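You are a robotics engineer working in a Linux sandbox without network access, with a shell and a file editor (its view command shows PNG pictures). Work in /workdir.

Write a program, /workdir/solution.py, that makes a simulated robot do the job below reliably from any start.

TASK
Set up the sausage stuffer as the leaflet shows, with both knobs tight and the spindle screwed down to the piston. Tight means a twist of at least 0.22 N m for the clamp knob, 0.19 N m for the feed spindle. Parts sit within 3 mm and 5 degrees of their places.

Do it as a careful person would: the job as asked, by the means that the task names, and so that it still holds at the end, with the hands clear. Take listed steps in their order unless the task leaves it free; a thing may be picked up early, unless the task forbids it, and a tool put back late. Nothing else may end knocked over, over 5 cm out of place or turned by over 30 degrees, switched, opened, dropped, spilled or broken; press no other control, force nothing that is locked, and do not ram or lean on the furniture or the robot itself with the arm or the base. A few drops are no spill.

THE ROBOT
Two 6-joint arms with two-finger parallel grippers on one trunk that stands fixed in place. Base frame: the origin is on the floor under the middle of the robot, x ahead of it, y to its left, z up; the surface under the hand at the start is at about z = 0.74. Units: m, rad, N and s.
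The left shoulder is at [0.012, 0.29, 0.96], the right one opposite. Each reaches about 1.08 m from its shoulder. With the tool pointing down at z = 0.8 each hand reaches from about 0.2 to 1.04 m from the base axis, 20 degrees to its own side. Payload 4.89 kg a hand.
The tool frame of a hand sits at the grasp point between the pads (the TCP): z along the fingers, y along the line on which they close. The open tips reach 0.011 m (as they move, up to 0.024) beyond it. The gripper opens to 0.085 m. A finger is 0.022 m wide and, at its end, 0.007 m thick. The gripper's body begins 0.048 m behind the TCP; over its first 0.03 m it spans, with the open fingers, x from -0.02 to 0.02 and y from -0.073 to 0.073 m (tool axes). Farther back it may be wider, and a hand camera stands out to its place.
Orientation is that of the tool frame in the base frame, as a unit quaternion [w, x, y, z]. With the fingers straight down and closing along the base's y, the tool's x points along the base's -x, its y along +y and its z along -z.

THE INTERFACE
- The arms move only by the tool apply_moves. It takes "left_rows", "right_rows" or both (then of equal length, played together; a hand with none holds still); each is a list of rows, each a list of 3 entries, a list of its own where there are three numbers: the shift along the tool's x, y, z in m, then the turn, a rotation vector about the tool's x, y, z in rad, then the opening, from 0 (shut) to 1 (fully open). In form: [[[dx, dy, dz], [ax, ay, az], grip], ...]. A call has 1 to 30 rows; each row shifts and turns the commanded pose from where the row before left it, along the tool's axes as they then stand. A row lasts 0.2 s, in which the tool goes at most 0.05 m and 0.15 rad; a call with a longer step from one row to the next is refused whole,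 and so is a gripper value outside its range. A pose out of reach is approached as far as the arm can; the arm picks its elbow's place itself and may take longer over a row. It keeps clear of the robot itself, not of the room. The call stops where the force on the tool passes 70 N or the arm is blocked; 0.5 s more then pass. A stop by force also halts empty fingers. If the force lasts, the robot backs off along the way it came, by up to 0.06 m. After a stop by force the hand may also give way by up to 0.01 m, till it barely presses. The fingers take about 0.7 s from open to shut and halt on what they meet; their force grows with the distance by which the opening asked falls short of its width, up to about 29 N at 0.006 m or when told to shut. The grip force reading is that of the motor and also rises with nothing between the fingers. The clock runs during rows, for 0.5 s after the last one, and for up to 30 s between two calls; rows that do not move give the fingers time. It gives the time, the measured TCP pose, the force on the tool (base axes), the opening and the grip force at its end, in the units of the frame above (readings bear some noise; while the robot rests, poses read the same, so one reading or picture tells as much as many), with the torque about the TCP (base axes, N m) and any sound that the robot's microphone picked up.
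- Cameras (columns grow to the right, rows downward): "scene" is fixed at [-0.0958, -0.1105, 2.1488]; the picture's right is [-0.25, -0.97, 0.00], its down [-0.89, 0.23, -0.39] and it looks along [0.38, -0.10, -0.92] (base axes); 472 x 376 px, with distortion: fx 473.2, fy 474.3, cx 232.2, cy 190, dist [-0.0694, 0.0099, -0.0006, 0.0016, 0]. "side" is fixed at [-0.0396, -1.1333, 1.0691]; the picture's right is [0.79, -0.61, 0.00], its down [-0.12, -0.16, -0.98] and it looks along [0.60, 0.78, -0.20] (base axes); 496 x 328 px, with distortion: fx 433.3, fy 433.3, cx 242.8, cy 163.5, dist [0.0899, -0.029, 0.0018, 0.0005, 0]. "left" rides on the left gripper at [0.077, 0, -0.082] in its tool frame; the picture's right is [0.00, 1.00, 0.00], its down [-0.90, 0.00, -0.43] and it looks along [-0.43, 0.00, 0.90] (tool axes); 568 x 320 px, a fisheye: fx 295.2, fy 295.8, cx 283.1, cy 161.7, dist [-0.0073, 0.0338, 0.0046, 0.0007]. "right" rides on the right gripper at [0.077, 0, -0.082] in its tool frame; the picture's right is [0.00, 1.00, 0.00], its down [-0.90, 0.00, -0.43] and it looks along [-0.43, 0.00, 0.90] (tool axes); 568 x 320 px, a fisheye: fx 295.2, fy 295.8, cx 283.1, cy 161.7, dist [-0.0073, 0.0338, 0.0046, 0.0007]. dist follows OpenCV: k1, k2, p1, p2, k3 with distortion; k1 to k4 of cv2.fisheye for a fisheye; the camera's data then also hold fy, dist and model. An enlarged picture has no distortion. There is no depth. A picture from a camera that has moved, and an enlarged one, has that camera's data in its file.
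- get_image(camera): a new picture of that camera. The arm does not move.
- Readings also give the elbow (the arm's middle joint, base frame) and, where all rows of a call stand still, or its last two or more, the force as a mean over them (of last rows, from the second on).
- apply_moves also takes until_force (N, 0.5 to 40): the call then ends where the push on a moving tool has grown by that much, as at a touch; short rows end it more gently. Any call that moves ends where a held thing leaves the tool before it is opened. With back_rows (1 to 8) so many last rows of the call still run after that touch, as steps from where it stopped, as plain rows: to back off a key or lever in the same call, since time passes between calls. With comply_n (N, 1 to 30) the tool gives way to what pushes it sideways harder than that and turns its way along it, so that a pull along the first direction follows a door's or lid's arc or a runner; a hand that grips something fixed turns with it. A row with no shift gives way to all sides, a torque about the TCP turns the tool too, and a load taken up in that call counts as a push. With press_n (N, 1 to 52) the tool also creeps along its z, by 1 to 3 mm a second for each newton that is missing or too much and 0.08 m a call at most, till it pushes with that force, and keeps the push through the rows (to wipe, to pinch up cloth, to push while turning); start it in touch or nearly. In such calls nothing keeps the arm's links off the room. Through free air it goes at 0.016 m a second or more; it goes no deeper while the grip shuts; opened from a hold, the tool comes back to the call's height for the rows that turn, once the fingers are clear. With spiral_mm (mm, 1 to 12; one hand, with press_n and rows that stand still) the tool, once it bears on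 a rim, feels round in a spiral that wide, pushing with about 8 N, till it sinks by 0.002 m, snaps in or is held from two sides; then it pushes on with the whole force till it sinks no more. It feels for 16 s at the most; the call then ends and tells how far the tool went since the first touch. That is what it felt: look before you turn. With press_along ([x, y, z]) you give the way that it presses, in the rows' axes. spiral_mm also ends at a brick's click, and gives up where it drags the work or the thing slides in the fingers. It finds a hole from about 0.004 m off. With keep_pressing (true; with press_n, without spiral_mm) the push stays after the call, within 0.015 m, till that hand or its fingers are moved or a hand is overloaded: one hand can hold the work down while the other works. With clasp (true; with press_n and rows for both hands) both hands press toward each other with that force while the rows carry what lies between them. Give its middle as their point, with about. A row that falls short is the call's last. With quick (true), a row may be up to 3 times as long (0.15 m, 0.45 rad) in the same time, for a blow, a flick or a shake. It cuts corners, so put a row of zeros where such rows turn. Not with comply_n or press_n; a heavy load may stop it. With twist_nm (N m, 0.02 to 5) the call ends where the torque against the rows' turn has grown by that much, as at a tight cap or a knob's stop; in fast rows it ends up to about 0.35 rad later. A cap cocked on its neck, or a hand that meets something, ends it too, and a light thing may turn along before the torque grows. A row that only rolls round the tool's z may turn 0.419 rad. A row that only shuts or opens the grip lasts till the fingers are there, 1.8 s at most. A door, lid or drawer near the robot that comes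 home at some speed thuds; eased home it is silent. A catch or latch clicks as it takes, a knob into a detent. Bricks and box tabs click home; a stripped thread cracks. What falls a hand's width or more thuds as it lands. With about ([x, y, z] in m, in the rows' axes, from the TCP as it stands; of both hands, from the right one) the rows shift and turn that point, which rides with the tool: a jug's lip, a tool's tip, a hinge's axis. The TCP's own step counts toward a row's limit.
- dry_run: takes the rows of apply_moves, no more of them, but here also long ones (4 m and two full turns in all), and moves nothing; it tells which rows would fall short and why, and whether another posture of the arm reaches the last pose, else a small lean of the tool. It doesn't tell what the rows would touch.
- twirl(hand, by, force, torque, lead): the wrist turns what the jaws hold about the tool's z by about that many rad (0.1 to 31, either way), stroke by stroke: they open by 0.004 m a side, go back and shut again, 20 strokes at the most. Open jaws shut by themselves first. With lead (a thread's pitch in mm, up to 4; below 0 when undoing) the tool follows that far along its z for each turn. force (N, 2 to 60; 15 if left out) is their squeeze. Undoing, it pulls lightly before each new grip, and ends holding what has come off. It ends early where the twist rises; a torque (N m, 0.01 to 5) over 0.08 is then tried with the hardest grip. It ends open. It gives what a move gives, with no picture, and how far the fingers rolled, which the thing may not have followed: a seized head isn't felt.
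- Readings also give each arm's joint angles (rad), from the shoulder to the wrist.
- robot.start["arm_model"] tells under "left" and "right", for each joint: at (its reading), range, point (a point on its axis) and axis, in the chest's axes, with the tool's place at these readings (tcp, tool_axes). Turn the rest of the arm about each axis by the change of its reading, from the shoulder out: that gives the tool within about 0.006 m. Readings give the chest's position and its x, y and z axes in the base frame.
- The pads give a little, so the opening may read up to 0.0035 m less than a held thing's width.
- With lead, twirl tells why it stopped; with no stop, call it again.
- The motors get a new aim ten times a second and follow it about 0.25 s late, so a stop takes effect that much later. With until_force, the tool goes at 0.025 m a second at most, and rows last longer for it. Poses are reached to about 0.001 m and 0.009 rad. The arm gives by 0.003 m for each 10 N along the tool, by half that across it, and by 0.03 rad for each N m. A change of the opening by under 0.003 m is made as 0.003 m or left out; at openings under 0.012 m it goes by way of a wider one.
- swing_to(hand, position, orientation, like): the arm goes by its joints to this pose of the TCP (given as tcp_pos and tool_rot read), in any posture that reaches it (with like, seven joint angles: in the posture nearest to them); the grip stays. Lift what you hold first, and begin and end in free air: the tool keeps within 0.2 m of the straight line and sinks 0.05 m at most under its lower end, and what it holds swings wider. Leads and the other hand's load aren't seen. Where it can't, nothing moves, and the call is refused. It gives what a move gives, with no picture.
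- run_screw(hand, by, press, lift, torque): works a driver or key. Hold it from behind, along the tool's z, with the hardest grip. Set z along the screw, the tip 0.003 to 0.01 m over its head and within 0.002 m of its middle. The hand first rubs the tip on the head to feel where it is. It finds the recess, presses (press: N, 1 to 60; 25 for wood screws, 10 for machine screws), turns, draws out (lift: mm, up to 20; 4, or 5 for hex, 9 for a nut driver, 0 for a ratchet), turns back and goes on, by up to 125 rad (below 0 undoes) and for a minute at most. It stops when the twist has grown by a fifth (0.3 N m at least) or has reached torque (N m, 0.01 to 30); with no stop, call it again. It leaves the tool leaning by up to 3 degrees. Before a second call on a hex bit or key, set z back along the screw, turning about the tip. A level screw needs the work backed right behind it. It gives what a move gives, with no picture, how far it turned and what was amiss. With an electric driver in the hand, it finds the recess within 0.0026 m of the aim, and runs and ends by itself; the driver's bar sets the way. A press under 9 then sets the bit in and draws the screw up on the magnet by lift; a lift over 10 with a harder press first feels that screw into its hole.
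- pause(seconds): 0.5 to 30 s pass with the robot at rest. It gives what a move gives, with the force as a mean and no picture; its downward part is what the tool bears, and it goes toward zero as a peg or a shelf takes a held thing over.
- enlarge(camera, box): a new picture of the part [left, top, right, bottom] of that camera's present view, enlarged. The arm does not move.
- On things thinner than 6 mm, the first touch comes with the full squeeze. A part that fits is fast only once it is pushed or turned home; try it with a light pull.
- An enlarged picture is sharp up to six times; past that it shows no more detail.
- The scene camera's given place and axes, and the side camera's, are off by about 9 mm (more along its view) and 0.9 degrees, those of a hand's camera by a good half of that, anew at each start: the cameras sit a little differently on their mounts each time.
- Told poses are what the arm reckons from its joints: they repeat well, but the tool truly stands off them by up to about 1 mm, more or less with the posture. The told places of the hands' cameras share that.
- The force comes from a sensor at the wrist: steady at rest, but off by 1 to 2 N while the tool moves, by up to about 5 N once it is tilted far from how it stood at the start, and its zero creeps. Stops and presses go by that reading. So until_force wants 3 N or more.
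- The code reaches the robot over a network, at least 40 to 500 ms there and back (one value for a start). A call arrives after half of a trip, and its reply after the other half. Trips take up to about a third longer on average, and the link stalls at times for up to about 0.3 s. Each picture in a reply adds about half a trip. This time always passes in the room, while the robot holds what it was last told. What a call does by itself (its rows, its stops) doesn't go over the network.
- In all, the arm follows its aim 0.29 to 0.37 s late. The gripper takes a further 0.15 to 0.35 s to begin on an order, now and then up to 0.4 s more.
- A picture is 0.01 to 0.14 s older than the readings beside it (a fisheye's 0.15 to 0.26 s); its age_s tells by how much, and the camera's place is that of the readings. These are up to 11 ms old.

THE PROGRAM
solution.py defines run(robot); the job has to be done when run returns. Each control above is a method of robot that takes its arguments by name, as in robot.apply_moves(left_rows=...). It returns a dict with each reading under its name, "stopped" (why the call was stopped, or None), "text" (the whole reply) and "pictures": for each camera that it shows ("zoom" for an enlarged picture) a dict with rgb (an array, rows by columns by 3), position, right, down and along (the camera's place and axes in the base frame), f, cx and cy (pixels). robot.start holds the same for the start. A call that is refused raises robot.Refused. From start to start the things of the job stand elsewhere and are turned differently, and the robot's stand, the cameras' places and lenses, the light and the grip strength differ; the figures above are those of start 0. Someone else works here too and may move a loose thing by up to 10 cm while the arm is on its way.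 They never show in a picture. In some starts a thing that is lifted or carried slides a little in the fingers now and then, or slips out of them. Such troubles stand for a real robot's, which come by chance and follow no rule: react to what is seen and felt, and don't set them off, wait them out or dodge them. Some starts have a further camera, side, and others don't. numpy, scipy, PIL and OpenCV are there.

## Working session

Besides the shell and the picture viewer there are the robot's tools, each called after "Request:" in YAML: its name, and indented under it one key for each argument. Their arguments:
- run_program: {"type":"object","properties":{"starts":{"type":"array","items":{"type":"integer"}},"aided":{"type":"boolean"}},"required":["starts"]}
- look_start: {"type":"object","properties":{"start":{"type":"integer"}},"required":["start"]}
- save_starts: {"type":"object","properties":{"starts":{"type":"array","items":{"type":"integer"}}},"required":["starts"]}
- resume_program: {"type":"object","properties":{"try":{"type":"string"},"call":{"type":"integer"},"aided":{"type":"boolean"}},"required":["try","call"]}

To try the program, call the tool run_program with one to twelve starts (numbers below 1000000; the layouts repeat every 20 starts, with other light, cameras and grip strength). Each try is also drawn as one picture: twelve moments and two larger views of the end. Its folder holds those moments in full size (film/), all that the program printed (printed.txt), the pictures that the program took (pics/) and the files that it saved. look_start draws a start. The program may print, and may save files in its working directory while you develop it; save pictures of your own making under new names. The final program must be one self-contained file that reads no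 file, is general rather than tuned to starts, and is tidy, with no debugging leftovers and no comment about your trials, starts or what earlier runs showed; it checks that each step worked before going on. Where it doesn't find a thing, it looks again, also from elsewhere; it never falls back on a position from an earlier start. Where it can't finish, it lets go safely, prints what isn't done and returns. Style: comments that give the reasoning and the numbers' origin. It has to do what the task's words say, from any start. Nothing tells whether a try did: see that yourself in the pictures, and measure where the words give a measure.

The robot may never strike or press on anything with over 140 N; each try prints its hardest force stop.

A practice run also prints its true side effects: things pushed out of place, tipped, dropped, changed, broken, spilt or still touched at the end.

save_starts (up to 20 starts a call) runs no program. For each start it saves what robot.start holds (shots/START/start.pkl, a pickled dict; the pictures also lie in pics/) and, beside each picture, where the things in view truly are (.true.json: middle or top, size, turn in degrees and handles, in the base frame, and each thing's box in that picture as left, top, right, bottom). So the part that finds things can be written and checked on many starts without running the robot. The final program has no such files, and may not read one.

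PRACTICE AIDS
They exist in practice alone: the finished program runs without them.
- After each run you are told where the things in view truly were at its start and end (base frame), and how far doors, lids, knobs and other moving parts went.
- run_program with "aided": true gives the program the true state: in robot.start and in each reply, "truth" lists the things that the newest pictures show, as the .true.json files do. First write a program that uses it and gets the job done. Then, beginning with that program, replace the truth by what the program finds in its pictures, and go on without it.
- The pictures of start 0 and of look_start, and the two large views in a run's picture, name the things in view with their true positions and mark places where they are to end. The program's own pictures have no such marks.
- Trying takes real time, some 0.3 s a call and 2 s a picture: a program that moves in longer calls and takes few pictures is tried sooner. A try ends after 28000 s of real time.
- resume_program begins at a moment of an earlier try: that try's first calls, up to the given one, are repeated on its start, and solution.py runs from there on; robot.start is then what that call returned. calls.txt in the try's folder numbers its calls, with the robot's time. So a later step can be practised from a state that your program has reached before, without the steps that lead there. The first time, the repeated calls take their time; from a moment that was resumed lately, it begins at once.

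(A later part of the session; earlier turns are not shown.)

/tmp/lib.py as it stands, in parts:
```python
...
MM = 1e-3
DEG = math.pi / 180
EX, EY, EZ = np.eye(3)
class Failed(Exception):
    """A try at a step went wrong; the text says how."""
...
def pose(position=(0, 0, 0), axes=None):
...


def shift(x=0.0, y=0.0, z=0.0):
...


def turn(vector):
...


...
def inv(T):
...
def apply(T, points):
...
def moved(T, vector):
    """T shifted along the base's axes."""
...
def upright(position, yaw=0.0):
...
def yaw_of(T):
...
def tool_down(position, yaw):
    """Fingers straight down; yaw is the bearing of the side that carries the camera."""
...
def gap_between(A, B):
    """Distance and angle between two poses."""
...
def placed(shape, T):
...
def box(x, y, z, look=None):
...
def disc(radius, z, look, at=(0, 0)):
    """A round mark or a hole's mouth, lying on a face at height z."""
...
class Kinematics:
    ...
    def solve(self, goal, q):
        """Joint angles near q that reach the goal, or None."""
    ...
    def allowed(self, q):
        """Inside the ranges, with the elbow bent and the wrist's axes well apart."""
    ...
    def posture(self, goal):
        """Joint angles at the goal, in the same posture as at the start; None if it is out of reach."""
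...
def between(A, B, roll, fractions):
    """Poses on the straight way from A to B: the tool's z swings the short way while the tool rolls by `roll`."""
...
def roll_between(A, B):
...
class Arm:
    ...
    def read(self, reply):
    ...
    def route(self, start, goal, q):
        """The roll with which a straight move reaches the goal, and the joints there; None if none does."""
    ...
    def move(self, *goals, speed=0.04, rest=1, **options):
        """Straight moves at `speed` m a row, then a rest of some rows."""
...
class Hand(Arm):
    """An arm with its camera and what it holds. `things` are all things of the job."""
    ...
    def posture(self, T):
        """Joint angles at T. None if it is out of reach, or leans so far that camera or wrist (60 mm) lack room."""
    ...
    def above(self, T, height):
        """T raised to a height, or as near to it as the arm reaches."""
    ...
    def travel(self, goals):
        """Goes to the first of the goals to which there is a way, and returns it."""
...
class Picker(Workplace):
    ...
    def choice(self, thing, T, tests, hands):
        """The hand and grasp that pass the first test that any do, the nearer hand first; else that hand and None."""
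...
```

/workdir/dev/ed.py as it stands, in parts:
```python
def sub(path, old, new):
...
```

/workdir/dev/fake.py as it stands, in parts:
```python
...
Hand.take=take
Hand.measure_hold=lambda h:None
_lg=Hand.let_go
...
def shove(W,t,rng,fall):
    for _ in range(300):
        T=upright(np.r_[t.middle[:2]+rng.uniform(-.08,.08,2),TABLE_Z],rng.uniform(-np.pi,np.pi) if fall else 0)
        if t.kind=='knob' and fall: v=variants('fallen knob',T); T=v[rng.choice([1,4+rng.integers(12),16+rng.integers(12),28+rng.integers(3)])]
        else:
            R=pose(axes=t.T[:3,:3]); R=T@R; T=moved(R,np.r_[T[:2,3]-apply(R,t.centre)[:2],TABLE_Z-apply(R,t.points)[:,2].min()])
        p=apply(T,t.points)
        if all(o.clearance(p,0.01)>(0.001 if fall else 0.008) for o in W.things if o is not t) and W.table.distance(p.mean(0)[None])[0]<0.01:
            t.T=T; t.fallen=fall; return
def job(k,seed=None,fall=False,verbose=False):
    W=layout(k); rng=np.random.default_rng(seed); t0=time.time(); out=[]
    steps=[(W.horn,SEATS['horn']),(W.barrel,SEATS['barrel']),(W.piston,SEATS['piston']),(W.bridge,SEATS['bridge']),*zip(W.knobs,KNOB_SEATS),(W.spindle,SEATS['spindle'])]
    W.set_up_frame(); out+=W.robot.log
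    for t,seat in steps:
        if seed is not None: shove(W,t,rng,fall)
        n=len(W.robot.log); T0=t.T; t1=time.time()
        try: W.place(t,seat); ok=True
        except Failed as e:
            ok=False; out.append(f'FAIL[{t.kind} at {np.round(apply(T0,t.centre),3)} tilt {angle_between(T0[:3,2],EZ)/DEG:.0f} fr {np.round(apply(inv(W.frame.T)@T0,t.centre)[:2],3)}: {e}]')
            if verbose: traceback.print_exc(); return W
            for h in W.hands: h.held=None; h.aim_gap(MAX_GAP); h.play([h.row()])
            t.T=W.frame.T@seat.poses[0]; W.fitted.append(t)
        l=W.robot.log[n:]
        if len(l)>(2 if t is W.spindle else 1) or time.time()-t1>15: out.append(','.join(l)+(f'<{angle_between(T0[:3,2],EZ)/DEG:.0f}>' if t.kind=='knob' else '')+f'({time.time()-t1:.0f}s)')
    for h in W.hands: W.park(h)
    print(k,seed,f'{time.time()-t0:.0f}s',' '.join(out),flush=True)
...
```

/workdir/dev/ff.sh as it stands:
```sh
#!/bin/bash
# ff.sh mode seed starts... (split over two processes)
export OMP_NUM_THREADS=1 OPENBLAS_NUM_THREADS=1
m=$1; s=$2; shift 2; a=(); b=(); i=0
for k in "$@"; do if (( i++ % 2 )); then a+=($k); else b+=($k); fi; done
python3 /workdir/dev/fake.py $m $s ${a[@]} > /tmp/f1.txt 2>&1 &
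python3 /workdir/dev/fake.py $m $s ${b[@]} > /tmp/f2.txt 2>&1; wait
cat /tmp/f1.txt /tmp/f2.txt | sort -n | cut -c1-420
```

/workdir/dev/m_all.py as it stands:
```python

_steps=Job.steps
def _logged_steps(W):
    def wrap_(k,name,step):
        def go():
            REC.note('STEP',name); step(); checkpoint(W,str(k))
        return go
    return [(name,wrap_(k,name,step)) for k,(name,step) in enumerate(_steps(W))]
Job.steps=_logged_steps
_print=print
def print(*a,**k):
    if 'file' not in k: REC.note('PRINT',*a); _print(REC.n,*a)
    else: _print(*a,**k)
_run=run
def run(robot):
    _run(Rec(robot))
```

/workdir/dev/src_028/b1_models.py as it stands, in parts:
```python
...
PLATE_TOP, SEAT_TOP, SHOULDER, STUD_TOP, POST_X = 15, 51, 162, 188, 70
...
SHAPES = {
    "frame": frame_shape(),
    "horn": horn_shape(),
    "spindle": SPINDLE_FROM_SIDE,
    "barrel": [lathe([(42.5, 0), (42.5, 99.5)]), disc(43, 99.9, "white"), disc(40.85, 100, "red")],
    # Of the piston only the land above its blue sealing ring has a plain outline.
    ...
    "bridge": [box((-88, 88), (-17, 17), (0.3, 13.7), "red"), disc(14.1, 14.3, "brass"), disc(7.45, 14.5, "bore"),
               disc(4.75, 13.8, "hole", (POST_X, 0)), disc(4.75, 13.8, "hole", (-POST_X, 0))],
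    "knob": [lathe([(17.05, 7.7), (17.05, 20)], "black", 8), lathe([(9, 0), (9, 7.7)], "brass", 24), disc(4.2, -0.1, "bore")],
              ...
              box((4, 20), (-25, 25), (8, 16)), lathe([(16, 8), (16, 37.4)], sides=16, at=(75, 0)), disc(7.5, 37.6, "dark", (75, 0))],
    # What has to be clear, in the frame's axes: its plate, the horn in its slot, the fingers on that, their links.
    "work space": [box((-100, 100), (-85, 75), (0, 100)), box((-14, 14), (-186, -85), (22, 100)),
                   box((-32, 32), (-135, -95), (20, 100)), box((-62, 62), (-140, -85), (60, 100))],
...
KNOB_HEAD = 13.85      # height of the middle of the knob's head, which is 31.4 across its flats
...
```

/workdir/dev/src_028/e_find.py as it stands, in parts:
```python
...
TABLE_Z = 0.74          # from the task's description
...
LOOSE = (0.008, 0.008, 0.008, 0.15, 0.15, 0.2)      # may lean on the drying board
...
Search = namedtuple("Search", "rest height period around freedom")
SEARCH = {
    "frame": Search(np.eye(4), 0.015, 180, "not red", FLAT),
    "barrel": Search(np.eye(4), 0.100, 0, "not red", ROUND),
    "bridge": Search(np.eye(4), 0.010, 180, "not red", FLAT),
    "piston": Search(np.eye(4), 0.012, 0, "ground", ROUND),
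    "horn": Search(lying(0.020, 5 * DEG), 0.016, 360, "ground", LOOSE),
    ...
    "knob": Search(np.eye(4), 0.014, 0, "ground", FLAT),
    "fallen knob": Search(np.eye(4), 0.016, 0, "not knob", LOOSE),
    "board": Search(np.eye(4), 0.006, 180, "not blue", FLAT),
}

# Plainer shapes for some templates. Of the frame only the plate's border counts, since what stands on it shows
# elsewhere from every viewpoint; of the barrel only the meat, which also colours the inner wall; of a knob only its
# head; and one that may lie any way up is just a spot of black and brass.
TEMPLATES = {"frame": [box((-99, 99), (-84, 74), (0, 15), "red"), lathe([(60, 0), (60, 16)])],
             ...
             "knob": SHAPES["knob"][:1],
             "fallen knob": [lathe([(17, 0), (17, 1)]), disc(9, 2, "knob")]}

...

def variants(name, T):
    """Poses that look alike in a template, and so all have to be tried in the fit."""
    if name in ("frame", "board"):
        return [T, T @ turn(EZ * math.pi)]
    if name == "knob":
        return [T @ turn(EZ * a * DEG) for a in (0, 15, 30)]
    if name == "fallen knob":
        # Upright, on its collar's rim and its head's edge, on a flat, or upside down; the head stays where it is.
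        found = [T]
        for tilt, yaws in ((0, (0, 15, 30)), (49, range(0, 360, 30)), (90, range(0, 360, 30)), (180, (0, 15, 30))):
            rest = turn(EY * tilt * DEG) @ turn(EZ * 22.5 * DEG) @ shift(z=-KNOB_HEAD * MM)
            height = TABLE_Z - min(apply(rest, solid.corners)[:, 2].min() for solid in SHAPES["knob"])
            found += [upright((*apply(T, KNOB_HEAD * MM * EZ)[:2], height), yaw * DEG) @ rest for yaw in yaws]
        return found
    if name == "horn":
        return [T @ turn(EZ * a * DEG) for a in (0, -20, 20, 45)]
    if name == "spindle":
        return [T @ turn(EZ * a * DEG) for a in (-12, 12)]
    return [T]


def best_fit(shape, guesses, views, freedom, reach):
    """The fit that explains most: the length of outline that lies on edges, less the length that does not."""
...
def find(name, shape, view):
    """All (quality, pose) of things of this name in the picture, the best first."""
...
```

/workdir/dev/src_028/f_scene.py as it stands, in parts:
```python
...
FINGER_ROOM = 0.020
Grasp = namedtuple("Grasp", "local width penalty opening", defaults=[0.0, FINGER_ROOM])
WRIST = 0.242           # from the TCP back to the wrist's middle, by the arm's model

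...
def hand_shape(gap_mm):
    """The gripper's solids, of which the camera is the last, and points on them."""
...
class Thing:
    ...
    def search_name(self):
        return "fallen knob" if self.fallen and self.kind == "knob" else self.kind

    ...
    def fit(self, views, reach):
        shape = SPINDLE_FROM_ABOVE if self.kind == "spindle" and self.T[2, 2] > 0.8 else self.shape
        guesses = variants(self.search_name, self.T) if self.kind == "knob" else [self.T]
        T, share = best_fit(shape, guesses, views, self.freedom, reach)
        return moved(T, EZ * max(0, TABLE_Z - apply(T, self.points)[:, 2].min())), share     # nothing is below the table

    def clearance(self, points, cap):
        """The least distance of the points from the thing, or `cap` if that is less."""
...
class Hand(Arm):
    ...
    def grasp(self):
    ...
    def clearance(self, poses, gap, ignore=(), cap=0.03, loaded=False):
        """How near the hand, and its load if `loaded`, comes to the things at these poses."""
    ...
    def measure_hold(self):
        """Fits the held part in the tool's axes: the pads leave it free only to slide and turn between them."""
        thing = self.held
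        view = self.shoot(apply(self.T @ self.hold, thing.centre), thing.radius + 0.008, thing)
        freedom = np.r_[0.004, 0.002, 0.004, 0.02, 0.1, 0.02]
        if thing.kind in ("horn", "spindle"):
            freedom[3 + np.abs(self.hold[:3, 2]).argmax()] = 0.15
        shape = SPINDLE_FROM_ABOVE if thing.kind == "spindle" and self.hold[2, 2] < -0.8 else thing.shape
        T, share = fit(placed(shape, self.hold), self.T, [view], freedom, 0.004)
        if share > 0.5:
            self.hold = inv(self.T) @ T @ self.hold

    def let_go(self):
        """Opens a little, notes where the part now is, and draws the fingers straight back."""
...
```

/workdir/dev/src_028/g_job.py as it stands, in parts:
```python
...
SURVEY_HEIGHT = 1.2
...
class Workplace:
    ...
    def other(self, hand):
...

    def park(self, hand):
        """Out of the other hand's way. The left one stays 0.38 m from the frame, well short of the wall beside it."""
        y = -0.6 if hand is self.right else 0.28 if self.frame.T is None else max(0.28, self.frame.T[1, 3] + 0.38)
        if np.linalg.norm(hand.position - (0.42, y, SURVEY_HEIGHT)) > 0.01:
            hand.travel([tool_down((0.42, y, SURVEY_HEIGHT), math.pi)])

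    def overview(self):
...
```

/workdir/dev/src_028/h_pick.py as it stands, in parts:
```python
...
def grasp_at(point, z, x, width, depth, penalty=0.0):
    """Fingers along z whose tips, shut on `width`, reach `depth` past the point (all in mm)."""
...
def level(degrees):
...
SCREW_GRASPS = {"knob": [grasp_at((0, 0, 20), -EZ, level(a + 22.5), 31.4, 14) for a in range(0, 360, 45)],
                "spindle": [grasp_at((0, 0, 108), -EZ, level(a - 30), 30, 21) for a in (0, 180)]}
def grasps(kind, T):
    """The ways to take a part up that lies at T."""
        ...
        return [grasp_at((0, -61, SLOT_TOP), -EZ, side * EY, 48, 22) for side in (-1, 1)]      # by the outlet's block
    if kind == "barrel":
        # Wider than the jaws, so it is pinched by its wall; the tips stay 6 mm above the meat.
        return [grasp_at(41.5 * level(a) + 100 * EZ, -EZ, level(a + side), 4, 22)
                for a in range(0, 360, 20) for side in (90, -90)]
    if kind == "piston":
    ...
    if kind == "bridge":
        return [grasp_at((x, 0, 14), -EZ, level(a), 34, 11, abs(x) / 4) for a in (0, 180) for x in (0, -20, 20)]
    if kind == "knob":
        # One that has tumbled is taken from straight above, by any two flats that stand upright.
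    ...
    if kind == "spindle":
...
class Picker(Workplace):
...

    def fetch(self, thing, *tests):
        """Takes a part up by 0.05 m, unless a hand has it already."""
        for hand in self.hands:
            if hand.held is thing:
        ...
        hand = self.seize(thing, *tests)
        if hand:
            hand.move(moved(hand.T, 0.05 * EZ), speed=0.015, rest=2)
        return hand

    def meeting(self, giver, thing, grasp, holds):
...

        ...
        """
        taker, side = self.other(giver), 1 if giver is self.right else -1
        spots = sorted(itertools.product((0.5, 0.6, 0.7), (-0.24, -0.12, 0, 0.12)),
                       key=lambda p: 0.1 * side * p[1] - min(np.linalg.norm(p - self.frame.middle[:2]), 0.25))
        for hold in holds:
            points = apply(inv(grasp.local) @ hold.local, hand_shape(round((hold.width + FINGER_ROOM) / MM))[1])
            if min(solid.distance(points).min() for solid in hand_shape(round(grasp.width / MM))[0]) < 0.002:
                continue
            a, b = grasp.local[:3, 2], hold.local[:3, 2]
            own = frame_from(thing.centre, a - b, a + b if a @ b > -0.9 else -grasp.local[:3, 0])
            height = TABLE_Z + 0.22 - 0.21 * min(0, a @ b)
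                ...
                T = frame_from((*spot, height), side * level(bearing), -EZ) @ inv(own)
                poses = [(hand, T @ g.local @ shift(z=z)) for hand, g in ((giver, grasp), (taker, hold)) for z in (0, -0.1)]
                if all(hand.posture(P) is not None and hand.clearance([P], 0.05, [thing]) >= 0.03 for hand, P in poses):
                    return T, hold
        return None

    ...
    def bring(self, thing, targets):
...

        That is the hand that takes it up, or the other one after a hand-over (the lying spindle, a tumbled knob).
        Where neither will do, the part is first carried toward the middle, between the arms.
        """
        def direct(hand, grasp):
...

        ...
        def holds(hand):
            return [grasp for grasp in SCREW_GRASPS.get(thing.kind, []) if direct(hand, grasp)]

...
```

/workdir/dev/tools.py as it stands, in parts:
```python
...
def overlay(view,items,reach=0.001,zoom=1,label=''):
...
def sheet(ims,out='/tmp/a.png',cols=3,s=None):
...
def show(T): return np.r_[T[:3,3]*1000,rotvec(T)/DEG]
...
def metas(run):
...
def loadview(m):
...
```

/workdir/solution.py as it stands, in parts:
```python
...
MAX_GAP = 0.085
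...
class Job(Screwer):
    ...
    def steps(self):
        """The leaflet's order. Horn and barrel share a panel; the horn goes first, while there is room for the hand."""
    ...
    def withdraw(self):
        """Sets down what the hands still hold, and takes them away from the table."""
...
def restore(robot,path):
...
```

View /tmp/a.png

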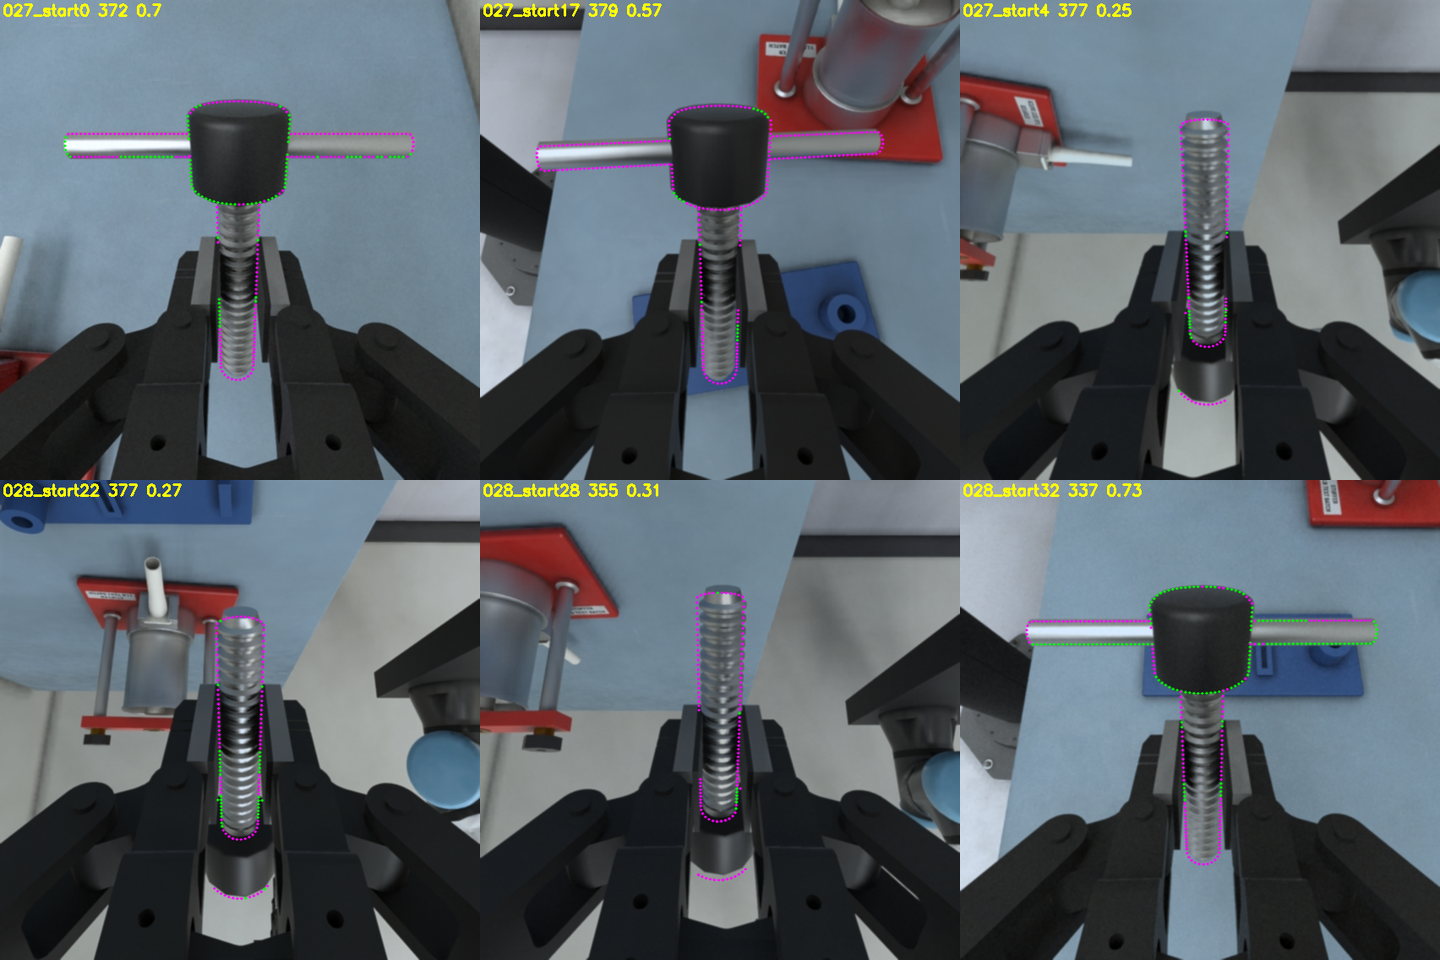

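```bash
cd /workdir && cat > /tmp/e.py <<'E'
exec(open('/workdir/dev/ed.py').read())
sub('b1_models.py','''               disc(4.75, 13.8, "hole", (POST_X, 0)), disc(4.75, 13.8, "hole", (-POST_X, 0))],''',
'''               disc(7.5, 0.15, "hole"), *(disc(4.75, z, "hole", (x, 0)) for x in (POST_X, -POST_X) for z in (0.15, 13.8))],''')
sub('b1_models.py','''    # What has to be clear, in the frame's axes: its plate, the horn in its slot, the fingers on that, their links.
    "work space": [box((-100, 100), (-85, 75), (0, 100)), box((-14, 14), (-186, -85), (22, 100)),''',
'''    # What has to be clear, in the frame's axes: its plate, the horn in its slot and whatever that would overhang
    # (all but the flat of the board), the fingers on the horn, and their links.
    "work space": [box((-100, 100), (-85, 75), (0, 100)), box((-14, 14), (-186, -85), (13, 100)),''')

sub('e_find.py','''    "fallen knob": Search(np.eye(4), 0.016, 0, "not knob", LOOSE),
''','''    "fallen knob": Search(np.eye(4), 0.016, 0, "not knob", LOOSE),
    "fallen bridge": Search(np.eye(4), 0.018, 180, "not red", LOOSE),
''')
sub('e_find.py','''# elsewhere from every viewpoint; of the barrel only the meat, which also colours the inner wall; of a knob only its
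# head; and one that may lie any way up is just a spot of black and brass.''',
'''# elsewhere from every viewpoint; of the barrel only the meat, which also colours the inner wall; of a knob only its
# head. A knob that may lie any way up is just a spot of black and brass, and such a bridge a red stripe.''')
sub('e_find.py','''disc(9, 2, "knob")]}''','''disc(9, 2, "knob")],
             "fallen bridge": [box((-88, 88), (-15, 15), (0, 1)), box((-84, 84), (-6, 6), (1, 2), "red")]}''')
sub('e_find.py','''def variants(name, T):''','''def tumbled(kind, T, height, turns):
    """A part laid on the table in each of these turns, with the point at `height` on its axis over the same spot."""
    corners = np.vstack([solid.corners for solid in SHAPES[kind]])
    rests = [pose(apply(T, height * EZ)) @ turned @ shift(z=-height) for turned in turns]
    return [moved(rest, (TABLE_Z - apply(rest, corners)[:, 2].min()) * EZ) for rest in rests]


def variants(name, T):''')
sub('e_find.py','''        # Upright, on its collar's rim and its head's edge, on a flat, or upside down; the head stays where it is.
        found = [T]
        for tilt, yaws in ((0, (0, 15, 30)), (49, range(0, 360, 30)), (90, range(0, 360, 30)), (180, (0, 15, 30))):
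            rest = turn(EY * tilt * DEG) @ turn(EZ * 22.5 * DEG) @ shift(z=-KNOB_HEAD * MM)
            height = TABLE_Z - min(apply(rest, solid.corners)[:, 2].min() for solid in SHAPES["knob"])
            found += [upright((*apply(T, KNOB_HEAD * MM * EZ)[:2], height), yaw * DEG) @ rest for yaw in yaws]
        return found
''','''        # Upright, on its collar's rim and its head's edge, on a flat, or upside down.
        rests = (0, (0, 15, 30)), (49, range(0, 360, 30)), (90, range(0, 360, 30)), (180, (0, 15, 30))
        return [T] + tumbled("knob", T, KNOB_HEAD * MM, [turn(EZ * yaw * DEG) @ turn(EY * tilt * DEG) @ turn(EZ * 22.5 * DEG)
                                                         for tilt, yaws in rests for yaw in yaws])
    if name == "fallen bridge":
        return [T] + tumbled("bridge", T, 0.007, [turn(EZ * yaw_of(T)) @ turn(EX * roll * DEG) for roll in (0, 90, 180, 270)])
''')

sub('f_scene.py','''        return "fallen knob" if self.fallen and self.kind == "knob" else self.kind''',
'''        return f"fallen {self.kind}" if self.fallen and f"fallen {self.kind}" in SEARCH else self.kind''')
sub('f_scene.py','''        guesses = variants(self.search_name, self.T) if self.kind == "knob" else [self.T]''',
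'''        guesses = variants(self.search_name, self.T) if self.kind in ("knob", "bridge") else [self.T]''')
sub('f_scene.py','''        """Fits the held part in the tool's axes: the pads leave it free only to slide and turn between them."""''',
'''        """Fits the held part in the tool's axes, and returns the share of its outline that was found.

        The pads leave it free only to slide and turn between them. So the search keeps to that plane, and only the
        last fit, which takes up the camera's own error, may leave it.
        """''')
sub('f_scene.py','''        T, share = fit(placed(shape, self.hold), self.T, [view], freedom, 0.004)
        if share > 0.5:
            self.hold = inv(self.T) @ T @ self.hold
''','''        shape = placed(shape, self.hold)
        T, _ = best_fit(shape, [self.T @ slide for slide in SLIDES], [view], freedom * (1, 0.1, 1, 0.5, 1, 1), 0.004)
        T, share = fit(shape, T, [view], freedom, 0.001)
        if share > 0.5:
            self.hold = inv(self.T) @ T @ self.hold
        return share
''')
sub('f_scene.py','''WRIST = 0.242 ''','''SLIDES = [np.eye(4), shift(z=0.005), shift(x=0.005), shift(x=-0.005), turn(EY * 8 * DEG), turn(-EY * 8 * DEG)]     # between the pads
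WRIST = 0.242 ''')

sub('h_pick.py','''        return [grasp_at((x, 0, 14), -EZ, level(a), 34, 11, abs(x) / 4) for a in (0, 180) for x in (0, -20, 20)]
''','''        # One that has tumbled is taken off its middle, which leaves the other hand room to take it over.
        places = (0, -20, 20) if T[2, 2] > 0.7 else (-28, 28)
        z = max((EZ, -EZ, EY, -EY), key=lambda axis: axis @ down)
        height, width, depth = (14, 34, 11) if z[2] else (34, 14, 24)
        return [grasp_at((x, 0, 7) - z * height / 2, z, side * EX, width, depth, abs(x) / 4) for side in (1, -1) for x in places]
''')
sub('h_pick.py','''        if hand:
            hand.move(moved(hand.T, 0.05 * EZ), speed=0.015, rest=2)
        return hand
''','''        if hand:
            self.lift(hand)
        return hand
''')
sub('h_pick.py','''    def fetch(self, thing, *tests):
        """Takes a part up by 0.05 m, unless a hand has it already."""''','''    def way_out(self, hand):
        """The poses by which the held part is drawn out from under the fitted horn; none if it does not lie there."""
        def caught(T):
            rising = [apply(moved(T, z * EZ) @ hand.hold, hand.held.points) for z in np.arange(0, 0.05, 0.008)]
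            return self.horn.clearance(np.vstack(rising), 0.01) < 0.003

        if self.horn not in self.fitted or not caught(hand.T):
            return []
        low = moved(hand.T, 0.002 * EZ)
        for distance, bearing in itertools.product((0.02, 0.04, 0.06), range(0, 360, 45)):
            way = [moved(low, step * level(bearing)) for step in np.arange(0.01, distance + MM, 0.01)]
            if not caught(way[-1]) and hand.clearance(way, hand.gap, loaded=True) > 0:
                return [low, way[-1]]
        return []

    def lift(self, hand):
        """Raises the held part by 0.05 m, and lays it back if it no longer sits in the fingers as it was taken.

        The screws are not judged so, since the fingers may hide most of them.
        """
        thing, way = hand.held, self.way_out(hand)
        low = way[-1] if way else hand.T
        hand.move(*way, moved(low, 0.05 * EZ), speed=0.015, rest=2)
        if thing.kind not in SCREW_GRASPS and hand.measure_hold() < 0.35:
            hand.move(low, speed=0.002, rest=0, until_force=4)
            hand.let_go()
            thing.fallen = True
            raise Failed(f"the {thing.kind} has turned in the fingers")

    def fetch(self, thing, *tests):
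        """Takes a part up, unless a hand has it already."""''')
sub('h_pick.py','''        for hold in holds:
            points = apply(inv(grasp.local) @ hold.local, hand_shape(round((hold.width + FINGER_ROOM) / MM))[1])
            if min(solid.distance(points).min() for solid in hand_shape(round(grasp.width / MM))[0]) < 0.002:
                continue
            a, b = grasp.local[:3, 2], hold.local[:3, 2]
''','''        for hold in holds:
            a, b = grasp.local[:3, 2], hold.local[:3, 2]
            points = apply(inv(grasp.local) @ hold.local, hand_shape(round((hold.width + FINGER_ROOM) / MM))[1])
            if a @ b > 0.8 or min(solid.distance(points).min() for solid in hand_shape(round(grasp.width / MM))[0]) < 0.002:
                continue
''')
sub('h_pick.py','''        That is the hand that takes it up, or the other one after a hand-over (the lying spindle, a tumbled knob).
        Where neither will do, the part is first carried toward the middle, between the arms.''',
'''        That is the hand that takes it up, or the other one after a hand-over (the lying spindle, a tumbled knob or
        bridge). Where neither will do, the part is first carried toward the middle, between the arms.''')
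sub('h_pick.py','''            return [grasp for grasp in SCREW_GRASPS.get(thing.kind, []) if direct(hand, grasp)]''',
'''            upright_grasps = grasps(thing.kind, targets[0]) if thing.kind in ("knob", "spindle", "bridge") else []
            return [grasp for grasp in upright_grasps if direct(hand, grasp)]''')
E
python /tmp/e.py && cat > /tmp/v.py <<'E'
exec(open('/workdir/dev/tools.py').read())
import time
m=metas('028_start23'); ims=[]
th=Thing('bridge'); th.fallen=True
for n in sorted(m):
    if 183<=n<=205 and m[n]['file']:
        v=loadview(m[n]); t0=time.time(); r=find('fallen bridge',th.shape,v)
        print(n,[(round(q,2),apply(T,th.centre).round(3).tolist(),T[:3,2].round(2).tolist()) for q,T in r],round(time.time()-t0,1))
        if r and len(ims)<3: ims.append(overlay(v,[(th.shape,r[0][1])]))
sheet(ims,s=480)
E
python /tmp/v.py
```

```text
183 [(np.float32(0.9), [0.749, 0.007, 0.756], [0.94, -0.34, -0.0]), (np.float32(0.55), [0.758, 0.033, 0.756], [0.94, -0.34, -0.01])] 0.6
186 [(np.float32(0.8), [0.751, 0.006, 0.757], [0.93, -0.33, 0.18]), (np.float32(0.53), [0.761, 0.033, 0.758], [0.93, -0.33, 0.18])] 0.7
190 [(np.float32(0.63), [0.748, 0.005, 0.755], [0.94, -0.33, 0.01]), (np.float32(0.51), [0.741, -0.025, 0.758], [0.9, -0.32, 0.3])] 0.7
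191 [] 0.3
193 [(np.float32(0.74), [0.75, 0.004, 0.754], [0.95, -0.32, 0.05]), (np.float32(0.38), [0.757, 0.034, 0.757], [-0.97, 0.24, -0.05])] 0.6
194 [] 0.3
196 [] 0.6
197 [(np.float32(0.7), [0.749, 0.008, 0.757], [-0.94, 0.34, 0.0]), (np.float32(0.5), [0.76, 0.038, 0.758], [-0.94, 0.33, 0.0])] 0.4
199 [] 0.3
200 [(np.float32(0.5), [0.751, 0.008, 0.756], [0.94, -0.34, 0.02]), (np.float32(0.37), [0.741, -0.018, 0.756], [0.94, -0.34, 0.02])] 0.6
```

```bash
cd /workdir && python - <<'E'
s=open('dev/fake.py').read()
s=s.replace("Hand.measure_hold=lambda h:None","Hand.measure_hold=lambda h:1.0")
s=s.replace("        else:\n            R=pose(axes=t.T[:3,:3])","        elif t.kind=='bridge' and fall: T=variants('fallen bridge',T)[rng.choice([2,3,4])]\n        else:\n            R=pose(axes=t.T[:3,:3])")
s=s.replace("if t.kind=='knob' else ''","if t.kind in('knob','bridge') else ''")
open('dev/fake.py','w').write(s)
E
timeout 575 dev/ff.sh f 3 0 1 2 3 4 5 6 7 8 9 10 11 12 13 14 15 16 17 18 19 | sed 's/[lr]:knob,[lr]:knob<[0-9]*>([0-9]*s)//g'
```

```text
0 300 14s r:barrel down l:bridge,r:bridge<90>(1s) 
1 301 16s l:bridge,r:bridge<180>(4s) 
2 302 11s l:bridge,r:bridge<90>(1s)
3 303 13s r:spindle down r:bridge,l:bridge<90>(1s) 
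4 304 12s l:frame l:bridge,r:bridge<90>(1s)  
5 305 15s l:bridge,r:bridge<90>(1s)
6 306 21s l:bridge,r:bridge<180>(4s)  
7 307 16s l:frame l:bridge,r:bridge<180>(3s) 
8 308 12s l:barrel down l:bridge,r:bridge<90>(1s) 
9 309 22s l:bridge,r:bridge<90>(1s) r:knob,down,l:knob<49>(6s) 
10 310 13s l:bridge,r:bridge<90>(1s)  
11 311 18s l:bridge down l:bridge,r:bridge<90>(1s) 
12 312 13s l:bridge,r:bridge<180>(1s) 
13 313 14s l:barrel down r:frame l:bridge,r:bridge<90>(1s) r:knob,down,l:knob<49>(4s)
14 314 18s l:bridge,r:bridge<180>(1s)  
15 315 19s l:bridge,r:bridge<90>(1s) 
16 316 21s l:bridge,r:bridge<180>(4s) 
17 317 18s r:bridge,l:bridge<180>(4s)  
18 318 13s l:barrel down l:bridge,r:bridge<90>(1s) 
19 319 14s l:bridge,r:bridge<90>(2s) FAIL[knob at [ 0.52  -0.347  0.75 ] tilt 180 fr [0.035 0.355]: the left hand finds no way to where it has to go] 
```

```bash
cd /workdir && cat > /tmp/v.py <<'E'
__name__='x'
exec(open('/workdir/dev/fake.py').read())
W=job(19,319,True,True)
print(W.robot.log[-4:])
for h in W.hands: print(h.side,show(h.T),h.q,h.held and h.held.kind)
print(show(W.frame.T))
E
python /tmp/v.py 2>&1 | grep -v '^    ' | tail -22; ls dev; cat dev/m_res*.py 2>/dev/null | head -30
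```

```text
Traceback (most recent call last):
  File "<string>", line 71, in job
  File "<string>", line 35, in place
  File "/tmp/lib.py", line 1494, in bring
  File "/tmp/lib.py", line 1397, in hand_over
  File "/tmp/lib.py", line 980, in travel
x.Failed: the left hand finds no way to where it has to go
['l:piston', 'l:bridge', 'r:bridge', 'r:knob']
left [ 420.     385.621 1200.       0.    -180.      -0.   ] [-0.284 -0.354  1.71   1.356  1.571 -0.284] None
right [ 500.    -259.677 1148.876  -61.112  -61.112  -74.135] [-0.479  0.272  1.761  0.062  0.513 -0.352] knob
[ 463.768    5.621  740.001   -0.112   -0.131 -165.352]
cal0.pkl
ed.py
fake.py
ff.sh
hold_eval.py
lc.sh
m_all.py
m_carry.py
m_dry.py
m_survey.py
m_t1.py
m_t2.py
m_t3.py
m_views.py
ov.py
rec.py
src_022
src_024
src_028
t_survey.py
tables.pkl
tools.py
tw.py
```

```bash
cd /workdir && cat > /tmp/v.py <<'E'
__name__='x'
exec(open('/workdir/dev/fake.py').read())
_tr=Hand.travel
def tr(h,goals):
    goals=list(goals) if isinstance(goals,list) else goals
    try: return _tr(h,goals)
    except Failed:
        g=goals[0]; print('goal',show(g),h.posture(g))
        for height in (1.15,1.2,1.25):
            c=[h.above(T,height) for T in(h.T,g)]; short=roll_between(*c)
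            for roll in (short,short-math.copysign(2*math.pi,short)):
                q=h.q; print(height,round(roll,2))
                for T in between(*c,roll,np.linspace(0,1,7)[1:]):
                    q=h.joints.solve(T,q); print('   ',q,h.joints.allowed(q))
                    if q is None: break
            print(h.clearance([c[1]],0.085))
            break
        print(h.joints.low,h.joints.high)
        raise
Hand.travel=tr
W=job(19,319,True,False)
E
python /tmp/v.py 2>&1 | tail -22 | cut -c1-200
```

```text
goal [ 500.    -122.972 1131.961    0.    -114.494  138.892] [0.354 0.743 1.603 4.428 0.4   2.048]
1.15 -0.0
    [-0.233 -0.322  1.72   1.329  1.285 -0.243] True
    [-0.169 -0.289  1.787  1.386  0.993 -0.203] True
    [-0.081 -0.237  1.896  1.561  0.693 -0.127] True
    [ 0.039 -0.118  2.031  2.006  0.397  0.101] True
    [0.188 0.304 2.027 3.399 0.213 1.078] False
    [0.354 0.714 1.598 4.394 0.401 2.048] True
1.15 6.28
    [-0.233 -0.321  1.72   1.329  1.285 -1.29 ] True
    [-0.169 -0.289  1.787  1.386  0.993 -2.298] True
    [-0.081 -0.237  1.896  1.56   0.693 -3.269] False
    [ 0.039 -0.118  2.031  2.005  0.397 -4.088] False
    [ 0.188  0.305  2.026  3.401  0.213 -4.156] False
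    [ 0.354  0.714  1.598  4.394  0.401 -4.236] False
0.03
[-2.947 -1.638  0.055 -1.132 -2.947 -3.034] [2.947 1.935 2.842 4.745 2.947 3.034]
19 319 14s l:bridge,r:bridge<90>(2s) FAIL[knob at [ 0.52  -0.347  0.75 ] tilt 180 fr [0.035 0.355]: the left hand finds no way to where it has to go] r:knob,l:knob<90>(2s)
```

```bash
cd /workdir && cat > /tmp/e.py <<'E'
exec(open('/workdir/dev/ed.py').read())
sub('g_job.py','''    def park(self, hand):
        """Out of the other hand's way. The left one stays 0.38 m from the frame, well short of the wall beside it."""
        y = -0.6 if hand is self.right else 0.28 if self.frame.T is None else max(0.28, self.frame.T[1, 3] + 0.38)
        if np.linalg.norm(hand.position - (0.42, y, SURVEY_HEIGHT)) > 0.01:
            hand.travel([tool_down((0.42, y, SURVEY_HEIGHT), math.pi)])
''','''    def parking(self, hand):
        """Out of the other hand's way. The left one stays 0.38 m from the frame, well short of the wall beside it."""
        y = -0.6 if hand is self.right else 0.28 if self.frame.T is None else max(0.28, self.frame.T[1, 3] + 0.38)
        return tool_down((0.42, y, SURVEY_HEIGHT), math.pi)

    def park(self, hand):
        if gap_between(hand.T, self.parking(hand))[0] > 0.01:
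            hand.travel([self.parking(hand)])
''')
sub('h_pick.py','''                poses = [(hand, T @ g.local @ shift(z=z)) for hand, g in ((giver, grasp), (taker, hold)) for z in (0, -0.1)]
                if all(hand.posture(P) is not None and hand.clearance([P], 0.05, [thing]) >= 0.03 for hand, P in poses):
                    return T, hold
''','''                if all(open_to(hand, T @ g.local @ shift(z=z)) for hand, g in ((giver, grasp), (taker, hold)) for z in (0, -0.1)):
                    return T, hold
''')
sub('h_pick.py','''        taker, side = self.other(giver), 1 if giver is self.right else -1
''','''        def open_to(hand, tool):
            q = hand.posture(tool)
            return q is not None and hand.clearance([tool], 0.05, [thing]) >= 0.03 and hand.route(tool, self.parking(hand), q)

        taker, side = self.other(giver), 1 if giver is self.right else -1
''')
E
python /tmp/e.py; timeout 575 dev/ff.sh f 3 19 1 6 7 12 14 16 17 | sed 's/[lr]:knob,[lr]:knob<[0-9]*>([0-9]*s)//g'; timeout 400 dev/ff.sh f 4 0 1 2 3 4 5 6 7 8 9 10 11 12 13 14 15 16 17 18 19 | grep -c FAIL; grep FAIL /tmp/f1.txt /tmp/f2.txt | cut -c1-300; cat dev/m_t3.py | head -30; grep -n "^1[78][0-9] " runs/028_start23/calls.txt | head -14 | cut -c1-100
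```

```text
1 301 15s l:bridge,r:bridge<180>(4s) 
6 306 20s l:bridge,r:bridge<180>(4s)  
7 307 15s l:frame l:bridge,r:bridge<180>(4s) 
12 312 12s l:bridge,r:bridge<180>(1s) 
14 314 16s l:bridge,r:bridge<180>(1s)  
16 316 22s l:bridge,r:bridge<180>(5s) 
17 317 18s r:bridge,l:bridge<180>(4s)  
19 319 15s l:bridge,r:bridge<90>(2s)  
2
/tmp/f1.txt:9 409 15s FAIL[horn at [ 0.76  -0.266  0.755] tilt 97 fr [0.239 0.091]: the right hand finds no way to where it has to go] l:bridge,r:bridge<90>(1s) r:knob,l:knob<90>(3s)
/tmp/f2.txt:2 402 13s l:bridge,r:bridge<180>(2s) FAIL[knob at [0.745 0.056 0.756] tilt 90 fr [ 0.143 -0.058]: the right hand finds no way to where it has to go] l:knob,r:knob<90>(2s)

def run(robot):
    W,_=restore(robot,'/workdir/runs/015_start0/ck_bridge.pkl'); R=REC
    W.fit_knob(W.knobs[0],KNOB_SEATS[0]); R.note(fmt(inv(W.frame.T)@W.knobs[0].T)); checkpoint(W,'knob0')
    W.fit_knob(W.knobs[1],KNOB_SEATS[1]); R.note(fmt(inv(W.frame.T)@W.knobs[1].T)); checkpoint(W,'knob1')
    W.fit_spindle(); R.note(fmt(inv(W.frame.T)@W.spindle.T)); checkpoint(W,'spindle')
170:170 366.4 s apply_moves
171:171 366.7 s enlarge
172:172 367.5 s dry_run
173:173 371.0 s apply_moves
174:174 371.3 s enlarge
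175:175 373.7 s apply_moves
176:176 377.2 s apply_moves
177:177 379.4 s apply_moves
178:178 382.1 s apply_moves
179:179 382.5 s dry_run
180:180 384.3 s apply_moves
181:181 384.8 s dry_run
182:182 388.3 s apply_moves
183:183 388.6 s enlarge
```

```bash
cd /workdir && cat > dev/mk_resume.sh <<'E'
#!/bin/bash
# mk_resume.sh RUN ck first last 'extra python'
sed '/^_run=run/,$d' /workdir/dev/m_all.py > /tmp/m_res.py
cat >> /tmp/m_res.py <<F
def run(robot):
    W,_=restore(robot,'/workdir/runs/$1/ck_$2.pkl')
    for h in W.hands: h.grip=min(1,h.gap/MAX_GAP+0.002) if h.held is None else 0
    $5
    for name,step in W.steps()[$3:$4+1]:
        try: step()
        except Failed as e: print('NOT DONE',name); break
    W.withdraw()
F
cd /workdir; ./b.sh /tmp/m_res.py
E
chmod +x dev/mk_resume.sh; cat b.sh; dev/mk_resume.sh 028_start23 4 5 8 'W.bridge.fallen=True'; tail -9 solution.py
cat > /tmp/v.py <<'E'
__name__='x'
exec(open('/workdir/dev/fake.py').read())
_tr=Hand.travel
def tr(h,goals):
    goals=list(goals) if isinstance(goals,list) else goals
    try: return _tr(h,goals)
    except Failed:
        print([f.name for f in traceback.extract_stack()[-4:-1]],'from',show(h.T),h.q,h.held and h.held.kind)
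        if not isinstance(goals,list): raise
        g=goals[0]; print('goal',show(g),h.posture(g))
        for height in np.arange(0.9,1.26,0.04):
            c=[h.above(T,height) for T in(h.T,g)]
            r=h.route(h.T,c[0],h.q); r2=r and h.route(*c,r[1])
            print(round(height,2),[round(T[2,3],3) for T in c],bool(r),bool(r2),r2 and round(h.clearance(between(*c,r2[0],np.linspace(0,1,30)),h.gap,loaded=True),4), r2 and bool(h.route(c[1],g,r2[1])))
        raise
Hand.travel=tr
job(9,409,True,False); job(2,402,True,False)
E
python /tmp/v.py 2>&1 | tail -32 | cut -c1-200
```

```text
#!/bin/bash
# build: b.sh [dev main]
cd /workdir
if [ -z "$1" ]; then cat src/*.py > solution.py; else cat src/*.py dev/rec.py "$@" > solution.py; fi
python3 -m py_compile solution.py && wc -l solution.py
1920 solution.py
    else: _print(*a,**k)
def run(robot):
    W,_=restore(robot,'/workdir/runs/028_start23/ck_4.pkl')
    for h in W.hands: h.grip=min(1,h.gap/MAX_GAP+0.002) if h.held is None else 0
    W.bridge.fallen=True
    for name,step in W.steps()[5:8+1]:
        try: step()
        except Failed as e: print('NOT DONE',name); break
    W.withdraw()
['<module>', 'job', 'place'] from [ 768.248 -263.748  822.311 -177.789  -19.747  -10.992] [0.023 0.691 1.529 2.341 1.547 2.945] horn
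goal [501.607 -76.416 838.426 160.765  19.131   2.848] [ 0.55   0.46   1.842  2.2    1.871 -2.813]
0.9 [np.float64(0.9), np.float64(0.9)] True False None None
0.94 [np.float64(0.94), np.float64(0.94)] True False None None
0.98 [np.float64(0.98), np.float64(0.98)] True False None None
1.02 [np.float64(1.02), np.float64(1.02)] True False None None
1.06 [np.float64(1.06), np.float64(1.06)] True False None None
1.1 [np.float64(1.1), np.float64(1.1)] True False None None
1.14 [np.float64(1.14), np.float64(1.14)] True False None None
1.18 [np.float64(1.18), np.float64(1.18)] True False None None
1.22 [np.float64(1.22), np.float64(1.22)] True False None None
9 409 15s FAIL[horn at [ 0.76  -0.266  0.755] tilt 97 fr [0.239 0.091]: the right hand finds no way to where it has to go] l:bridge,r:bridge<90>(1s) r:knob,l:knob<90>(4s)
['<module>', 'job', 'place'] from [ 500.   -253.59  973.59 -135.      0.      0.  ] [-0.322 -0.019  2.152  1.827  0.836  2.701] knob
goal [542.813 144.089 969.209 178.464  22.476  -0.108] [ 0.682  0.629  1.179  1.806  1.572 -2.71 ]
0.9 [np.float64(0.974), np.float64(0.969)] True False None None
0.94 [np.float64(0.974), np.float64(0.969)] True False None None
0.98 [np.float64(0.98), np.float64(0.98)] True False None None
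1.02 [np.float64(1.02), np.float64(1.02)] True False None None
1.06 [np.float64(1.06), np.float64(1.06)] True False None None
1.1 [np.float64(1.1), np.float64(1.1)] True False None None
1.14 [np.float64(1.14), np.float64(1.14)] True False None None
1.18 [np.float64(1.18), np.float64(1.18)] True False None None
1.22 [np.float64(1.22), np.float64(1.22)] True False None None
2 402 14s l:bridge,r:bridge<180>(2s) FAIL[knob at [0.745 0.056 0.756] tilt 90 fr [ 0.143 -0.058]: the right hand finds no way to where it has to go] l:knob,r:knob<90>(3s)
```

Request:
resume_program:
  try: "028_start23"
  call: 180
  aided: true

```text
start 23: the program ran to its end; ended at 1154 s after 304 calls; force stops 0; side effects: none; picture: runs/029_start23/film.png
truly, at the start (base frame, m): stuffer frame middle [0.619, 0.063, 0.834], turned -91.0 degrees; stuffing horn middle [0.595, -0.279, 0.762], turned -115.0 degrees; filled barrel middle [0.454, -0.06, 0.79], turned 44.0 degrees; piston middle [0.456, 0.079, 0.756], turned 144.0 degrees; bridge middle [0.75, 0.007, 0.747], turned -93.0 degrees; clamp knob middle [0.412, -0.305, 0.75], turned 9.0 degrees; clamp knob middle [0.757, -0.252, 0.75], turned 68.0 degrees; feed spindle middle [0.61, -0.09, 0.752], turned -121.0 degrees; drying board middle [0.598, -0.269, 0.759], turned -97.0 degrees; leaflet middle [0.997, -0.321, 0.873], turned -89.0 degrees
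truly, at the end (base frame, m): stuffer frame middle [0.62, 0.064, 0.834], turned -91.0 degrees; stuffing horn middle [0.499, 0.067, 0.774], turned -91.0 degrees; filled barrel middle [0.625, 0.063, 0.842], turned 54.0 degrees; piston middle [0.625, 0.063, 0.88], turned 132.0 degrees; bridge middle [0.625, 0.062, 0.909], turned 88.0 degrees; clamp knob middle [0.623, -0.007, 0.926], turned -175.0 degrees; clamp knob middle [0.626, 0.133, 0.926], turned -127.0 degrees; feed spindle middle [0.625, 0.062, 0.951], turned -22.0 degrees
```

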